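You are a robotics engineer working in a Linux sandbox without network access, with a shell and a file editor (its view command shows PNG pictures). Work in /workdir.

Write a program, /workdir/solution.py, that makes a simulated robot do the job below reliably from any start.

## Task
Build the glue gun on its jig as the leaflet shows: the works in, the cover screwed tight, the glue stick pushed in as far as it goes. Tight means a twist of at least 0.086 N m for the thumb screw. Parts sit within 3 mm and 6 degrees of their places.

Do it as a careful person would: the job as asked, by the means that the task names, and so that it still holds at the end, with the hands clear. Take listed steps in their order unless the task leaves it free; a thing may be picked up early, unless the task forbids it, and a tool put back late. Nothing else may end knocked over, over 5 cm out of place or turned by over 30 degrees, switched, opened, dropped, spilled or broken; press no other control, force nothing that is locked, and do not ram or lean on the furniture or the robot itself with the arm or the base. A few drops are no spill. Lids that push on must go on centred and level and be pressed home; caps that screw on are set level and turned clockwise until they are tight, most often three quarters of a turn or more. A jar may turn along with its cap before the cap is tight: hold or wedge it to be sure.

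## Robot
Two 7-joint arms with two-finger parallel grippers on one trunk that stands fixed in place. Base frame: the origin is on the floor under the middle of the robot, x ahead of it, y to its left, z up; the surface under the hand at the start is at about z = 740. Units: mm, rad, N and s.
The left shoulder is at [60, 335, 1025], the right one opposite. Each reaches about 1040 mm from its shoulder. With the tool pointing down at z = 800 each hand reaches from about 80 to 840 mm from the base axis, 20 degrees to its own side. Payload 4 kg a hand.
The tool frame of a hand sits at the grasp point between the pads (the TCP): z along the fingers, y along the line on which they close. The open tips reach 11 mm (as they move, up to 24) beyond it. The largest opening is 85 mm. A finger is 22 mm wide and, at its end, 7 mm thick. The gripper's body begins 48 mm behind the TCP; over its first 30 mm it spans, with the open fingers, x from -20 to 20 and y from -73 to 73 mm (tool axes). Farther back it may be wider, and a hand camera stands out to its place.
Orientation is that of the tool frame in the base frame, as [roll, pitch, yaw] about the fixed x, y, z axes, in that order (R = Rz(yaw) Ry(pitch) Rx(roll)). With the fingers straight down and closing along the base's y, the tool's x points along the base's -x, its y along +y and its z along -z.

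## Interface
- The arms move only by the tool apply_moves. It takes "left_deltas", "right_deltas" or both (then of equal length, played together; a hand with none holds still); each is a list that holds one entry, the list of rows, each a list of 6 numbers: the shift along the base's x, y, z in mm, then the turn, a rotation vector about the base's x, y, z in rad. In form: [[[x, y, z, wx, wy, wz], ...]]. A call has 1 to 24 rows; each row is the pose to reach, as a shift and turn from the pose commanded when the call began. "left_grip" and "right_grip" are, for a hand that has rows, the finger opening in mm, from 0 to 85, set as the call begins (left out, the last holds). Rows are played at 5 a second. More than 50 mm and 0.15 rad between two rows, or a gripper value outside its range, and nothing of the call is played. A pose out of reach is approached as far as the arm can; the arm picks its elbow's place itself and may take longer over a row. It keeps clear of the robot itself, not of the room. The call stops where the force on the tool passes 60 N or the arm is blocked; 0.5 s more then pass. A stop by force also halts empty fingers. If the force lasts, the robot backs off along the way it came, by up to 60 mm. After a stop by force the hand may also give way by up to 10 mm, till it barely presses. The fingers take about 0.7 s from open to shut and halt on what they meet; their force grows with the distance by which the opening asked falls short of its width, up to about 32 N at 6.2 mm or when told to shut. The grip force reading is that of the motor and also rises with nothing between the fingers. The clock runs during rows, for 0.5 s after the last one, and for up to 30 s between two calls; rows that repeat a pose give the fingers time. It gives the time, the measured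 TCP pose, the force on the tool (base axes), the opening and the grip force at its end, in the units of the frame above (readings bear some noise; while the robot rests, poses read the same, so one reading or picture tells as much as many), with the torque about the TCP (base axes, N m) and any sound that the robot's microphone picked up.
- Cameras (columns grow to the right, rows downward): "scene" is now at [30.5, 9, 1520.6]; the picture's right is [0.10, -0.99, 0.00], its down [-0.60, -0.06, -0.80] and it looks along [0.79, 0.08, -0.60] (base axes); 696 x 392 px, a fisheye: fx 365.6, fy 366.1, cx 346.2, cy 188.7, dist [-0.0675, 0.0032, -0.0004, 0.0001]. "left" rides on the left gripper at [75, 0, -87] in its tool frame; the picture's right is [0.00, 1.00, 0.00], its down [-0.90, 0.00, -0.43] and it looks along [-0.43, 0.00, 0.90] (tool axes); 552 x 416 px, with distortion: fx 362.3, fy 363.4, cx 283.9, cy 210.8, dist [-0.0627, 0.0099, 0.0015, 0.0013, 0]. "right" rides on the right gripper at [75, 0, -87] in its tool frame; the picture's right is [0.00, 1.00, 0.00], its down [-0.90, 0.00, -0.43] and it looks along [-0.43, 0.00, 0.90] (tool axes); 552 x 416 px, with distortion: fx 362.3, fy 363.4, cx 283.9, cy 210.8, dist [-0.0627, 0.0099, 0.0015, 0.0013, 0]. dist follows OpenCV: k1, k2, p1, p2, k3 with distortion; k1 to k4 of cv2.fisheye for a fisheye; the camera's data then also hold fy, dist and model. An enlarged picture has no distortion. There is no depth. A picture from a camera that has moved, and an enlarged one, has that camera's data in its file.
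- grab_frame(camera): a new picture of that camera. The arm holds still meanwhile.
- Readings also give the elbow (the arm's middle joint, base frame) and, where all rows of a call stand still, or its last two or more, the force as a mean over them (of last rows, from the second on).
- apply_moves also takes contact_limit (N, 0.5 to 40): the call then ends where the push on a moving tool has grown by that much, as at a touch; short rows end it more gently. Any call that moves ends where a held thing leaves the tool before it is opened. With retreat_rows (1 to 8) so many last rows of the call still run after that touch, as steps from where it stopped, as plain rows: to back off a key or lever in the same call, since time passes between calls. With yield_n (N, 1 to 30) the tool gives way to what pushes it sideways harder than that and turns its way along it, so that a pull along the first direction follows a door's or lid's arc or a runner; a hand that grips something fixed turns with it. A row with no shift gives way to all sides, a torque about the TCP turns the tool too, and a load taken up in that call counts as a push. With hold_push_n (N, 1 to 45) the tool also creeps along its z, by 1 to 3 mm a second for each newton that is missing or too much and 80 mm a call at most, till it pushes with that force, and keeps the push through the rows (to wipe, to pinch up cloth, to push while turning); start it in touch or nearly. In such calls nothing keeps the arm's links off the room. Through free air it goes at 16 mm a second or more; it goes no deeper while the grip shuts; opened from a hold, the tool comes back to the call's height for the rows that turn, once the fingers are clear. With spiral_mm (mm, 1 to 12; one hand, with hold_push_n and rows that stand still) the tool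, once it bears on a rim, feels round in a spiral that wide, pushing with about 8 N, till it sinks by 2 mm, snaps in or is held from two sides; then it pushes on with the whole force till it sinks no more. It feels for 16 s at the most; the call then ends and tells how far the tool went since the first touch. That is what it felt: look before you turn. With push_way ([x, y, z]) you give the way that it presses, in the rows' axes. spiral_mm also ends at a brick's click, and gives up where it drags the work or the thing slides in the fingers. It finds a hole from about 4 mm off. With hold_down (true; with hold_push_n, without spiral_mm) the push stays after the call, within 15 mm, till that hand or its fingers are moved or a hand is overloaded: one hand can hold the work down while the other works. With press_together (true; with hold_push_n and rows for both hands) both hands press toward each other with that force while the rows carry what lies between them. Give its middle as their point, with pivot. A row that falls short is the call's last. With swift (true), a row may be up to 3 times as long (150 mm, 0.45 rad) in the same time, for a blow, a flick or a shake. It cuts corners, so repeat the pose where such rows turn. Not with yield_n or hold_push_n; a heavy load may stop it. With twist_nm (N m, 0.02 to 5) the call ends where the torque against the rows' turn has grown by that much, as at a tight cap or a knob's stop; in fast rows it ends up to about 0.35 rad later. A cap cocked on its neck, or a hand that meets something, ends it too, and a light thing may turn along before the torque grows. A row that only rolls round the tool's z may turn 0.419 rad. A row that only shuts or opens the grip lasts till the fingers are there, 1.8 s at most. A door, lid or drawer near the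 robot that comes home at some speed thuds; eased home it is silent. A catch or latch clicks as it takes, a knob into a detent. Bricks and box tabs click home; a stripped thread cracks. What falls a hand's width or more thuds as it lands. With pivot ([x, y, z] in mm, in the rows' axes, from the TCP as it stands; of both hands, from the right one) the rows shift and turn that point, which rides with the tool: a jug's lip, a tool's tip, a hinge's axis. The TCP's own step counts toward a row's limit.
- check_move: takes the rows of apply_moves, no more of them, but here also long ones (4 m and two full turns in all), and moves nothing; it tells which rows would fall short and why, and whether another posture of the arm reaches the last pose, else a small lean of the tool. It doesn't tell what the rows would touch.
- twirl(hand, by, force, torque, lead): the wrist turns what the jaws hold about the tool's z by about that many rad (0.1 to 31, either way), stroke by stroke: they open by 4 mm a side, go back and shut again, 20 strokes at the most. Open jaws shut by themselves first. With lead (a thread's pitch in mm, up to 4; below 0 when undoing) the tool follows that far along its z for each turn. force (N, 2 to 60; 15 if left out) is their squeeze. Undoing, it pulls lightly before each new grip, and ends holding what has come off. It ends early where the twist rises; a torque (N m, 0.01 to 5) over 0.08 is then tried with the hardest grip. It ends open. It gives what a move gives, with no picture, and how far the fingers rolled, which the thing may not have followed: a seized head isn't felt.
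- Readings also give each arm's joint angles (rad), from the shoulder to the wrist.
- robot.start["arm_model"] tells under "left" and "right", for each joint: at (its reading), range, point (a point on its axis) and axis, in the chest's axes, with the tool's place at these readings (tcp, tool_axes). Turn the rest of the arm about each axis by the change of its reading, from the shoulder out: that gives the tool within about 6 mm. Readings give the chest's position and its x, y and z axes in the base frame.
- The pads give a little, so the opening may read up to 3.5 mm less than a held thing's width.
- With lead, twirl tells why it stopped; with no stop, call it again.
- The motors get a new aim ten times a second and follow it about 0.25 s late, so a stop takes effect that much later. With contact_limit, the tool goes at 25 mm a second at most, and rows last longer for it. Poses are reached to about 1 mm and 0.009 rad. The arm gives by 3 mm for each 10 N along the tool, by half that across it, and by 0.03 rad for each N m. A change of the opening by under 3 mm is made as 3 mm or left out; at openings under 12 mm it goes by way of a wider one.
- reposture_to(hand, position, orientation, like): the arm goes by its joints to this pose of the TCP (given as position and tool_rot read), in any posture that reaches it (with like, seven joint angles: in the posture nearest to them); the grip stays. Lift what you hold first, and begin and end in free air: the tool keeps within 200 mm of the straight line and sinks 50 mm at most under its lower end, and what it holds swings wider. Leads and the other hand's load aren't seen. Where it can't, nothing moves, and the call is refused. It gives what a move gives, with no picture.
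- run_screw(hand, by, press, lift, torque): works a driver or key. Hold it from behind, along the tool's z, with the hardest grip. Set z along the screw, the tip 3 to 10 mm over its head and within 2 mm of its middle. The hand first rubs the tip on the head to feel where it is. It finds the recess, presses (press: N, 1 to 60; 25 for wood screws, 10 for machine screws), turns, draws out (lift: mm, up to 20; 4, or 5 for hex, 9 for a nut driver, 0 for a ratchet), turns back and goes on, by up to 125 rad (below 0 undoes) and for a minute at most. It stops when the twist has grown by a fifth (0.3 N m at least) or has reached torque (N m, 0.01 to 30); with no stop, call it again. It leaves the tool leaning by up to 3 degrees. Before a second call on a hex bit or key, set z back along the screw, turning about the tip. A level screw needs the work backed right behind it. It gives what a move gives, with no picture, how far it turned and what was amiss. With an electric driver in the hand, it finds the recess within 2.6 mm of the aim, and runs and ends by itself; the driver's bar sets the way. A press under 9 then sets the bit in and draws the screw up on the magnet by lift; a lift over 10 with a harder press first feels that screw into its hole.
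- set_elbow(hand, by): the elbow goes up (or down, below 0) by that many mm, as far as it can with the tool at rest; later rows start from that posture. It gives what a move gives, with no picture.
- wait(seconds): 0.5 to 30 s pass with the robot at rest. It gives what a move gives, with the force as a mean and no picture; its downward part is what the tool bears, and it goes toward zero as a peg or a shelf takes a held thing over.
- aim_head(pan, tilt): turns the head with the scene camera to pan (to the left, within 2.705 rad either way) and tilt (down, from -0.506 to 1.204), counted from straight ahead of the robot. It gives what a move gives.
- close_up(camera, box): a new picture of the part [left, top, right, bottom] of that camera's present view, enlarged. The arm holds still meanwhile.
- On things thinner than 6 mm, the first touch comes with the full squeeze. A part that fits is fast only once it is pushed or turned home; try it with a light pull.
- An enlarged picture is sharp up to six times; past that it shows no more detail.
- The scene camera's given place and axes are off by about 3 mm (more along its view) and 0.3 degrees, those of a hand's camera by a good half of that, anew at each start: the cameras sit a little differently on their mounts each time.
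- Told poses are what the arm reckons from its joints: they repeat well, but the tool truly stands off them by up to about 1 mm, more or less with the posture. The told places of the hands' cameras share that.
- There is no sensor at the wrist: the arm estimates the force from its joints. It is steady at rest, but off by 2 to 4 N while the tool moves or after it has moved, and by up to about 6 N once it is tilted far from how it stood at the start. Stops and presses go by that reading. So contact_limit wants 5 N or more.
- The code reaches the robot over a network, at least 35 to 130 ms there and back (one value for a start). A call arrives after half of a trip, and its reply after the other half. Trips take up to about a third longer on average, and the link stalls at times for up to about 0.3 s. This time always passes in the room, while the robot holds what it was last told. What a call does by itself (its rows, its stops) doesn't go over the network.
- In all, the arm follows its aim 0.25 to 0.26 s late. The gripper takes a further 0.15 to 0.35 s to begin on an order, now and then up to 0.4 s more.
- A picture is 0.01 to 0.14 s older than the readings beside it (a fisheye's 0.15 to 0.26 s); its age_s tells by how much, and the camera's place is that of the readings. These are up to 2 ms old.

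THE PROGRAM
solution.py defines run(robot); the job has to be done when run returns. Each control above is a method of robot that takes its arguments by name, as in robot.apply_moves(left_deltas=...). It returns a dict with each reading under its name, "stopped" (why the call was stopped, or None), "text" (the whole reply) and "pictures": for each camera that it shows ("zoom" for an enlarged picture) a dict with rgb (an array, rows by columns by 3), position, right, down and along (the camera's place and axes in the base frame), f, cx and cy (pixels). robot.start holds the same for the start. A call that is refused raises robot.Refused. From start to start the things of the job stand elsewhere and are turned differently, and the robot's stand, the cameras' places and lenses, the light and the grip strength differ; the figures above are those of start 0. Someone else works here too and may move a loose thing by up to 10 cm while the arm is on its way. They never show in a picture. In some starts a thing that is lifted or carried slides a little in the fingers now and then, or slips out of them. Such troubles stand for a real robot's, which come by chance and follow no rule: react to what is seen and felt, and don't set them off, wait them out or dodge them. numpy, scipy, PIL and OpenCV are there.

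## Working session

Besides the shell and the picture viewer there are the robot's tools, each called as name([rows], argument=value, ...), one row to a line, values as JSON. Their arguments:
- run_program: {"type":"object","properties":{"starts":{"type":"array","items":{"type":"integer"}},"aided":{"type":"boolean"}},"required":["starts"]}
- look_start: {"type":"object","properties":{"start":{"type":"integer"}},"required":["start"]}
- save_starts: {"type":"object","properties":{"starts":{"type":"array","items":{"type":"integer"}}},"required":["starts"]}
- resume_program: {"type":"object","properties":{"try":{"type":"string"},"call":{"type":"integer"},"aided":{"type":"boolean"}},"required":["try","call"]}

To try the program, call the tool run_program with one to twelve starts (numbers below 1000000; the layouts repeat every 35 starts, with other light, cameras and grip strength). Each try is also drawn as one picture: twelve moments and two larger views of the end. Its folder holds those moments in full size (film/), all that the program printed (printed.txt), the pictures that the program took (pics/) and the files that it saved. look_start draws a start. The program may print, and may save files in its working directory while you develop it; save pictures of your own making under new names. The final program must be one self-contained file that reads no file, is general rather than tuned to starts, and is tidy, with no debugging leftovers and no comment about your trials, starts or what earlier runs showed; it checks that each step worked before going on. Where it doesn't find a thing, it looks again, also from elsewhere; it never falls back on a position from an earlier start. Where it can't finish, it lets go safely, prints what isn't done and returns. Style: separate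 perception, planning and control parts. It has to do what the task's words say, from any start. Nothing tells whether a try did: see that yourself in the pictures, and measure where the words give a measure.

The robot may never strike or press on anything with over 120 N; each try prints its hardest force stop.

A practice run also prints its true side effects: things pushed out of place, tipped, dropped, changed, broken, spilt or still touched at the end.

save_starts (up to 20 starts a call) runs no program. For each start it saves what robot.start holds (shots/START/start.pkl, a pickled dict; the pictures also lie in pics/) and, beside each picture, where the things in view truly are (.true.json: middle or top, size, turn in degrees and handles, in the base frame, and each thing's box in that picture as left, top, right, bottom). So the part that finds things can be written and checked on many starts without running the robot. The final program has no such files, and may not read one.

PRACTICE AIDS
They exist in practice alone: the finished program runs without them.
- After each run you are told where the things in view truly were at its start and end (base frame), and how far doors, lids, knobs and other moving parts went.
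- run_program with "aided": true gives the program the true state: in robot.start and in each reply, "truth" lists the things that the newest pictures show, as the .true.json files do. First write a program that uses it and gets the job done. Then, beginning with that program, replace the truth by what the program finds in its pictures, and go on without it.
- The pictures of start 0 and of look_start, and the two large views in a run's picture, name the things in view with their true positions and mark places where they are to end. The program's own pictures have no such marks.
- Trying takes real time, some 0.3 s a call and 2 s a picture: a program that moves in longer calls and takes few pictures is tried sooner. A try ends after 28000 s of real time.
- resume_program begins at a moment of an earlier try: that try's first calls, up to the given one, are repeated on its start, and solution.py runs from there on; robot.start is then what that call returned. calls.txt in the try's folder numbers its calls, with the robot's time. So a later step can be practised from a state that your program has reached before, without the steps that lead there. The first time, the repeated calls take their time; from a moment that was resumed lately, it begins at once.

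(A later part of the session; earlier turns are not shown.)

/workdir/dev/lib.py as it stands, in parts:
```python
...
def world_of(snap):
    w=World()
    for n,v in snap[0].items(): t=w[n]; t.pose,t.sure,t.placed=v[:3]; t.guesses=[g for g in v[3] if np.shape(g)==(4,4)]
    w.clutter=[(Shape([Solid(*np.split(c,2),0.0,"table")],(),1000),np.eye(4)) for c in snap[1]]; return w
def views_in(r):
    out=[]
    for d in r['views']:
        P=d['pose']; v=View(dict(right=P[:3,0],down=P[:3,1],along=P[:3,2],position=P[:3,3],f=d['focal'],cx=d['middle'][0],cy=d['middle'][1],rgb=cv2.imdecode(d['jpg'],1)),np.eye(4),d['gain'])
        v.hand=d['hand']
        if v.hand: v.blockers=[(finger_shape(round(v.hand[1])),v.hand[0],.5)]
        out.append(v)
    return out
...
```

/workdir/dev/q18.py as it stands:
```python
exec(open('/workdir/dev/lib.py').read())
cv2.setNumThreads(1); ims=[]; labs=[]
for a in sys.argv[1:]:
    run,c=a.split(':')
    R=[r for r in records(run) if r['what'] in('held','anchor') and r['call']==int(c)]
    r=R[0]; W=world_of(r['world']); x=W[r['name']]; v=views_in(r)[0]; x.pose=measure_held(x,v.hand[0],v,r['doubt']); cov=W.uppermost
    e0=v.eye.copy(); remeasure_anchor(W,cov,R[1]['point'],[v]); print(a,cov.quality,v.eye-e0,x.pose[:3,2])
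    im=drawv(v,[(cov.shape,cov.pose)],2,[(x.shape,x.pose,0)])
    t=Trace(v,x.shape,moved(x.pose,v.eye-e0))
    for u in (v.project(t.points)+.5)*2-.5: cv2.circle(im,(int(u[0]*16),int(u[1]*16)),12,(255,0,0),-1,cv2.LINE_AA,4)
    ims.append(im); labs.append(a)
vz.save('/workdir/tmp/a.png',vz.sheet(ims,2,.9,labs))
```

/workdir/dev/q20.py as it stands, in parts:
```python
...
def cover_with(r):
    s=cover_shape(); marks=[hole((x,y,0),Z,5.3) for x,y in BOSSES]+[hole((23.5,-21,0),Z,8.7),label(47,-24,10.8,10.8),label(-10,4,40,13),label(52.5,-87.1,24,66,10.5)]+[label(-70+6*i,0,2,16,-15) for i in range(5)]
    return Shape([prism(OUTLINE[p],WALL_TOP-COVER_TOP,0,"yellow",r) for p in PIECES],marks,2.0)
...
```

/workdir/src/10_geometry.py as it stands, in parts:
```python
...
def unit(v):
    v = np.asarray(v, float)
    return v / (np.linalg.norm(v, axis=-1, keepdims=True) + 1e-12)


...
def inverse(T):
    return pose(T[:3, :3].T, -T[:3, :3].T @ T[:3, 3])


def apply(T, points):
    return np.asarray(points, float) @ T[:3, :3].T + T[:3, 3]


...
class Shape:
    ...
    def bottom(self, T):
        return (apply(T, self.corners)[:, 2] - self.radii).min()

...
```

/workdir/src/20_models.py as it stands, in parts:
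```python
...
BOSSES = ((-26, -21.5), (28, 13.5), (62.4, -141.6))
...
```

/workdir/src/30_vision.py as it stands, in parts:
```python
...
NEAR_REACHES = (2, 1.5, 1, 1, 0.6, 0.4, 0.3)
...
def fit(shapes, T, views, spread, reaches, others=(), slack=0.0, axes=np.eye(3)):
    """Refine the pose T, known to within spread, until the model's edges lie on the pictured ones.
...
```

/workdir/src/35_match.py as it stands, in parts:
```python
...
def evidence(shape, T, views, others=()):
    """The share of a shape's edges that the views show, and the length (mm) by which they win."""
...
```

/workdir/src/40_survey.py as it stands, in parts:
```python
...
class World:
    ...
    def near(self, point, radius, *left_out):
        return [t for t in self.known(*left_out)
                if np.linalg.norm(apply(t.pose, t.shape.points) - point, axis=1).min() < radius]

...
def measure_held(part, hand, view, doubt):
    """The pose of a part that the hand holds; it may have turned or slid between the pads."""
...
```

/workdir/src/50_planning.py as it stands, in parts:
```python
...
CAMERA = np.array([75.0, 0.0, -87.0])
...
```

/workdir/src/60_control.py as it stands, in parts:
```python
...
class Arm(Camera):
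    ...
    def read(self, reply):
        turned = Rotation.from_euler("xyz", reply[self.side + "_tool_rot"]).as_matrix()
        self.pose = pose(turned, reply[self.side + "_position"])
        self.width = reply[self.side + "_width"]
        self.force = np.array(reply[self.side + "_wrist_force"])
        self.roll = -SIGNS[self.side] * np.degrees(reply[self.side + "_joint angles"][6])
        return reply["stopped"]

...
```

```bash
cd /workdir && sed -n '/== the cover/,/== the screw 2/p' runs/040_start14/log.txt | grep -A40 "plan cover" | cut -c1-140; sed -n '/== the carriage/,/== the cover/p' runs/040_start15/log.txt | cut -c1-140 | tail -22;  sed -n '/== the sleeve/,/== the heater/p' runs/040_start5/log.txt | cut -c1-140 | head -12
```

```text
 339 c190  plan cover (right 42.50 final 2.07 4 5) 0.1s
 355 c196  pick ((0.77 399.81) (2.36 0.42)) width 42.40 
 358 c198   held ((0.80 276.89) (0.80 274.67)) [ 0.2 -0.9  0.7  0.1  0.2 -0.3] n38
 358 c198   anchor housing (0.85 149.30) [-0.1  1.6  0.1] rise 0.36 
 363 c200   lower -1.37 xy [ 0.2 -0.2 -0.1 -0.3 -0.2] F [-2.8 -1.2  1.9]
 371 c206   anchor jig (0.68 572.65) [-0.1  1.4  0.2] rise 0.32 
 371 c206   measure cover ok (0.77 0.58 False) at [674.4  23.  774.2] moved [ 0.1 -0.3  1.5] up (-0.00 0.00 1.00) (n39 n40)
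 371 c206   error cover ([ 0.7  0.5 -0. ] [ 0.   0.  -0.2]) [-0. -0. -0.]
 371 c206 == the screw 1
 381 c210   measure screw 1 ok (0.65 0.93 False) at [ 522.5 -226.8  748.5] moved [-1.3  1.1  0.5] up (0.00 1.00 0.00) (n41 n42)
 381 c210  plan screw (left 16.00 final 13.06 49 39) 0.8s
 399 c217  pick ((0.51 18.60) (0.71 2.26)) width 16.00 
 405 c220   held ((0.80 38.47) (0.81 39.06)) [ 0.4  0.8  0.1 -0.1  1.5  0.2] n43
 405 c220   anchor cover (0.77 337.67) [ 0.8 -1.7 -0.1] rise 0.78 
 411 c223    feel again 2 True [ 0.4 -2.9 -1. ]
 411 c223   lower 6.60 xy [ 0.9  0.1 -0.3 -0.1  0.1] F [ 0.4 -2.9 -1. ]
 412 c224   peck 2 toward camera 2.0 aside -0.0 ray 76.80
 414 c226   lower -2.00 xy [-0.2  2.2 -0.3 -0.1  0.1] F [-1.5 -2.   0. ]
 423 c232   anchor cover (0.52 231.32) [ 0.2 -0.1 -0.3] rise 0.58 
 423 c232   measure screw 1 ok (0.71 0.58 False) at [720.2  47.  783.2] moved [-0.4 -1.8 -1.4] up (-0.00 0.00 1.00) (n44 n45)
 423 c232   error screw 1 ([-0.3 -0.9  4.2] [-0.  0. -0.]) 
 423 c232 == the screw 2
 258 c150  plan carriage (right 22 final 2.06 0 0) 0.1s
 266 c155  pick ((0.78 60.55) (0.19 0.18)) width 22.00 
 274 c158   held ((0.69 30.29) (0.73 35.37)) [ 1.6  0.   0.5 -0.  -1.4  0. ] n23
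 274 c158   anchor housing (0.74 338.24) [-0.1 -0.1  0.1] rise -0.18 
 280 c161    feel again 2 True [2.5 0.4 1.3]
 280 c161   lower 8.18 xy [ 0.7  0.6  0.  -0.2  0. ] F [2.5 0.4 1.3]
 281 c162   peck 2 toward camera -2.0 aside 0.0 ray 31.37
 285 c165    feel again 2 True [ 1.2 -1.   3.2]
 285 c165   lower 8.08 xy [ 0.9  2.6  0.  -0.1  0. ] F [ 1.2 -1.   3.2]
 286 c166   peck 3 toward camera 2.0 aside -0.0 ray 31.37
 291 c169    feel again 2 True [ 0.4 -0.9  1.3]
 291 c169   lower 7.78 xy [ 0.7 -1.5  0.  -0.1  0. ] F [ 0.4 -0.9  1.3]
 292 c170   peck 4 toward camera -1.0 aside 2.0 ray 31.37
 296 c173    feel again 2 True [ 1.5 -2.4  0.9]
 296 c173   lower 7.98 xy [ 2.7  1.8  0.  -0.1  0. ] F [ 1.5 -2.4  0.9]
 297 c174   peck 5 toward camera 2.0 aside -1.0 ray 31.37
 301 c177    feel again 2 False [ 0.4 -0.1  6.9]
 301 c177   lower 1.98 xy [-1.3 -1.3  0.3 -0.1 -0. ] F [ 0.4 -0.1  6.9]
 310 c183   anchor housing (0.68 957.50) [-0.9  0.2 -0.2] rise 0.05 
 310 c183   measure carriage ok (0.75 0.96 False) at [689.5 -82.6 767. ] moved [-0.1  1.1 -1.9] up (0.00 0.00 1.00) (n24 n25)
 310 c183   error carriage ([ 0.3 -0.5  0.1] [-0.   0.   0.4]) 
 310 c183 == the cover
  37 c51 == the sleeve
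  69 c55   measure sleeve ok (0.69 0.93 False) at [585.8 317.5 749. ] moved [-0.1 -1.6 -0. ] up (1.00 0.00 -0.00) (n0 n1)
  69 c55  plan sleeve (left 18 stage 15.28 40 50) 1.5s
  80 c60  pick ((0.82 62.87) (0.21 0.20)) width 17.90 
  85 c62   held ((0.72 24.52) (0.73 24.86)) [-0.  -0.1 -0.1 -0.  -0.2  0. ] n2
  88 c64    ! apply_moves stopped in row 6 (left hand): the held thing left the tool; the commanded pose is now the measured one ()
  89 c65    feel again 2 True [ 1.4  0.2 -1.2]
  89 c65   lower 10.39 xy [ 0.9 -0.5 -0.1 -0.1 -0.1] F [ 1.4  0.2 -1.2]
  89 c65  LAY DOWN 0.00
 103 c71   measure sleeve ok (0.42 0.67 True) at [467.3  12.9 758.9] moved [16.4 13.4  8.9] up (-0.07 -0.06 1.00) (n3 n4)
 103 c71  plan sleeve (left 18 final 1.39 4 5) 0.1s
 113 c77  PICK FAILED ((0.52 22.70) (0.76 0.17)) width 24.80 0.00
```

```bash
cd /workdir && sed -n 89,135p src/10_geometry.py && cat > dev/q21.py <<'E'
src=open('/workdir/dev/q20.py').read().split("def one(item)")[0]; exec(src)
SH={r:cover_with(r) for r in (0,.4,.8,1.2)}
def one(item):
    run,c,hand,k,h,a=item; W=world_of(h['world']); x=W[h['name']]; v=views_in(h)[0]; H=v.hand[0]
    T=measure_held(x,H,v,h['doubt']); after=inverse(H)@T; x.pose=T
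    cov=W['cover']; P=cov.pose; hole0=apply(P,(*BOSSES[k],0)); u=unit((apply(hand,CAMERA)-hole0)*(1,1,0))
    ray=np.degrees(np.arccos(unit(v.eye-hole0)[2]))
    others=[(t.shape,t.pose,.5) for t in W.near(a['point'],110,cov) if t.shape.bottom(t.pose)>cov.shape.bottom(P)+1 and t.name!='leaflet']
    out=[]
    for r,s in SH.items():
        F=fit(s,P,[v],(1,1,1,.001,.001,.01),NEAR_REACHES,others); out.append([(apply(hand@after,(0,0,-17))-apply(F,(*BOSSES[k],0)))@u,evidence(s,F,[v],others)[0],P[2,3]-F[2,3]])
    return ray,out
if __name__=='__main__':
    from multiprocessing import Pool
    R=Pool(2).map(one,D)
    for lo,hi in((0,45),(45,99)):
        G=np.array([r[1] for r in R if lo<=r[0]<hi]); print(lo,len(G)); print(G.mean(0).T,G.std(0).T[0])
E
OMP_NUM_THREADS=1 timeout 560 python dev/q21.py && OMP_NUM_THREADS=1 python dev/q18.py 040_start2:276 040_start15:255
```

```text
class Solid:
    """A convex body spanned by two rings of corners and grown by a rounding radius."""

    def __init__(self, low, high, radius, colour):
        n = len(low)
        i, j = np.arange(n), (np.arange(n) + 1) % n
        self.corners = np.vstack([low, high])
        self.radius, self.colour = radius, colour
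        self.centre = self.corners.mean(0)
        self.reach = np.linalg.norm(self.corners - self.centre, axis=1).max() + radius
        cap = np.cross(low - low.mean(0), low[j] - low.mean(0)).sum(0)
        normals = unit(np.vstack([np.cross(low[j] - low, high - low), cap, cap]))
        anchors = np.vstack([low, low[0], high[0]])
        self.normals = normals * np.sign(((anchors - self.centre) * normals).sum(1))[:, None]
        self.offsets = (anchors * self.normals).sum(1) + radius
        self.edges = np.vstack([np.c_[i, j], np.c_[i + n, j + n], np.c_[j, j + n]])
        self.faces = np.vstack([np.c_[i, i * 0 + n], np.c_[i, i * 0 + n + 1], np.c_[i, j]])

    def distance(self, points):
        """Signed distance, underestimated off edges and corners."""
        return (points @ self.normals.T - self.offsets).max(-1)

    def hides(self, points, eye, margin):
        """Whether the body, grown by margin, lies between each point and the eye."""
        above = points @ self.normals.T - self.offsets - margin
        rate = (eye - points) @ self.normals.T
        at = -above / np.where(np.abs(rate) < 1e-9, 1e-9, rate)
        enter = np.where(rate <= -1e-9, at, 0).max(1)
        return enter < np.where(rate > -1e-9, at, 1).min(1)


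def prism(outline, z0, z1, colour, radius=0.0, frame=np.eye(4)):
    """A convex outline (counter-clockwise) drawn out from z0 to z1."""
    outline = np.asarray(outline, float)
    along = unit(np.roll(outline, -1, 0) - outline)
    inward = np.c_[-along[:, 1], along[:, 0]]
    before = np.roll(inward, 1, 0)
    core = outline + radius * (inward + before) / (1 + (inward * before).sum(1))[:, None]
    rings = [apply(frame, np.c_[core, np.full(len(core), z)]) for z in (z0 + radius, z1 - radius)]
    return Solid(*rings, radius, colour)


def box(xs, ys, zs, colour, radius=0.0, frame=np.eye(4)):
    outline = [(xs[0], ys[0]), (xs[1], ys[0]), (xs[1], ys[1]), (xs[0], ys[1])]
    return prism(outline, *zs, colour, radius, frame)


0 23
[[ 0.25   0.169  0.059 -0.063]
 [ 0.703  0.653  0.655  0.657]
 [ 0.608  0.365  0.073 -0.221]] [0.6   0.62  0.615 0.604]
45 28
[[ 0.936  0.659  0.333  0.035]
 [ 0.705  0.638  0.649  0.652]
 [ 0.588  0.374  0.138 -0.079]] [0.997 0.949 0.95  0.945]
040_start2:276 (np.float64(0.6953832039917912), np.float64(270.2721710241551)) [-0.093 -0.019  0.486] [0.016 0.003 1.   ]
040_start15:255 (np.float64(0.7542133211005599), np.float64(318.7776758320857)) [-0.025  0.071  0.439] [ 0.001 -0.026  1.   ]
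```

```bash
cd /workdir && sed -n 153,251p src/10_geometry.py
```

```text
class Mark:
    """A closed line on a face: the rim of a hole or the border of a label."""

    def __init__(self, outline, normal):
        self.outline, self.normal = np.asarray(outline, float), unit(normal)


def hole(centre, normal, diameter):
    return Mark(circle(centre, normal, diameter), normal)


class Shape:
    """Solids and marks, with the points on their edges that a picture can show."""

    def __init__(self, solids, marks=(), spacing=1.5):
        self.solids, self.marks = list(solids), list(marks)
        rows = []
        for k, s in enumerate(self.solids):
            count = len(s.edges)
            rows.append(np.c_[s.corners[s.edges[:, 0]], s.corners[s.edges[:, 1]],
                              s.normals[s.faces[:, 0]], s.normals[s.faces[:, 1]],
                              np.full(count, s.radius), np.full(count, k)])
        for m in self.marks:
            count = len(m.outline)
            rows.append(np.c_[m.outline, np.roll(m.outline, -1, 0), np.tile(m.normal, (count, 2)),
                              np.zeros(count), np.full(count, -1)])
        rows = np.vstack(rows)
        self.start, self.span = rows[:, :3], rows[:, 3:6] - rows[:, :3]
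        self.left, self.right = rows[:, 6:9], rows[:, 9:12]
        self.radius, self.owner = rows[:, 12], rows[:, 13].astype(int)
        self.sharp = ((self.left * self.right).sum(1) < 0.85) | (self.owner < 0)
        counts = np.maximum(1, np.round(np.linalg.norm(self.span, axis=1) / spacing)).astype(int)
        self.lengths = np.linalg.norm(self.span, axis=1) / counts
        self.edge = np.repeat(np.arange(len(rows)), counts)
        self.fraction = np.concatenate([(np.arange(c) + 0.5) / c for c in counts])
        self.corners = np.vstack([s.corners for s in self.solids])
        self.radii = np.concatenate([np.full(len(s.corners), s.radius) for s in self.solids])
        self._drop_seams()
        self.centre = (self.points.min(0) + self.points.max(0)) / 2
        self.reach = np.linalg.norm(self.points - self.centre, axis=1).max()

    def _drop_seams(self):
        """Leave out the edges that lie in or on another solid of the same colour."""
        edge = self.edge
        points = (self.start[edge] + self.span[edge] * self.fraction[:, None]
                  + unit(self.left[edge] + self.right[edge]) * self.radius[edge, None])
        colours = np.array([s.colour for s in self.solids] + [""])[self.owner[edge]]
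        buried = np.zeros(len(edge), bool)
        for k, s in enumerate(self.solids):
            buried |= (self.owner[edge] != k) & (colours == s.colour) & (s.distance(points) < 0.05)
        self.edge, self.fraction = edge[~buried], self.fraction[~buried]
        self.points = points[~buried]

    @cached_property
    def areas(self):
        """The mean area that each of the colours takes up in a picture."""
        return {colour: ConvexHull(np.vstack([s.corners for s in self.solids if s.colour == colour])).area / 4
                for colour in {s.colour for s in self.solids}}

    def bottom(self, T):
        return (apply(T, self.corners)[:, 2] - self.radii).min()

    def base(self, T):
        """The lowest height of the main body, which comes first among the solids."""
        return apply(T, self.solids[0].corners)[:, 2].min() - self.solids[0].radius

    def hides(self, points, eye, margin=0.0, owner=None):
        hidden = np.zeros(len(points), bool)
        rays = unit(points - eye)
        for k, s in enumerate(self.solids):
            offset = s.centre - eye
            near = offset @ offset - (rays @ offset) ** 2 < (s.reach + max(margin, 0)) ** 2
            near &= ~hidden if owner is None else ~hidden & (owner != k)
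            if near.any():
                hidden[near] = s.hides(points[near], eye, margin)
        return hidden

    def edge_points(self, eye, edge, fraction):
        """Points on the rounded edges as seen from the eye, their outward sides and kinds."""
        core = self.start[edge] + self.span[edge] * fraction[:, None]
        left, right, ray = self.left[edge], self.right[edge], unit(eye - core)
        facing_left, facing_right = (left * ray).sum(1), (right * ray).sum(1)
        outline = (facing_left > 0) != (facing_right > 0)
        crease = (np.minimum(facing_left, facing_right) > 0.12) & self.sharp[edge]
        middle, side = unit(left + right), unit(np.cross(self.span[edge], ray))
        side *= np.where((side * middle).sum(1) < 0, -1, 1)[:, None]
        points = core + self.radius[edge, None] * np.where(outline[:, None], side, middle)
        return points, side, outline, crease

    def contour(self, eye, keep=None):
        """Indices, points, outward sides and outline flags of the edge points in sight."""
        points, side, outline, crease = self.edge_points(eye, self.edge, self.fraction)
        index = np.flatnonzero((outline | crease) & (True if keep is None else keep(points)))
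        owner = self.owner[self.edge[index]]
        lifted = points[index] + 0.15 * unit(eye - points[index])
        index = index[~self.hides(lifted, eye, 0.02, owner)]
        return index, points[index], side[index], outline[index]
```

View /workdir/tmp/a.png

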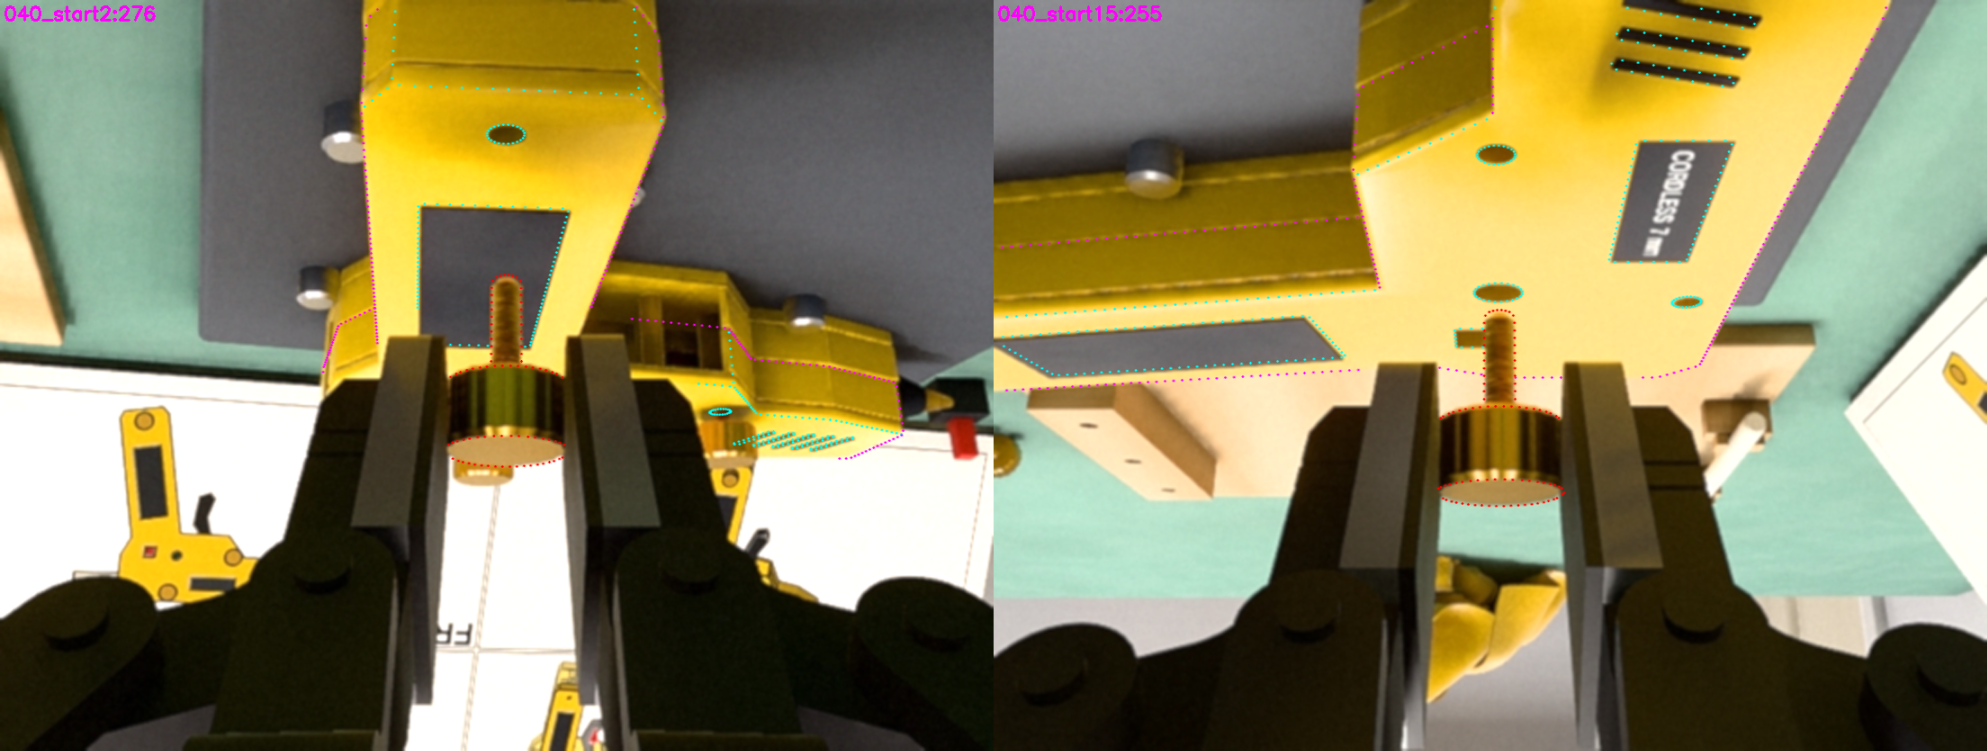

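```bash
cd /workdir && ls && wc -l src/*.py dev/dbg.py && cat dev/build.sh
```

```text
__pycache__
data
dev
old
pics
runs
shots
solution.py
src
start0
tmp
    19 src/00_head.py
   251 src/10_geometry.py
   277 src/20_models.py
   138 src/30_vision.py
   192 src/35_match.py
   391 src/40_survey.py
   411 src/50_planning.py
   158 src/60_control.py
   641 src/70_job.py
   163 dev/dbg.py
  2641 total
#!/bin/bash
# usage: build.sh [extra files appended]
cd /workdir; cat src/*.py "$@" > solution.py; python -m py_compile solution.py && wc -l solution.py
```

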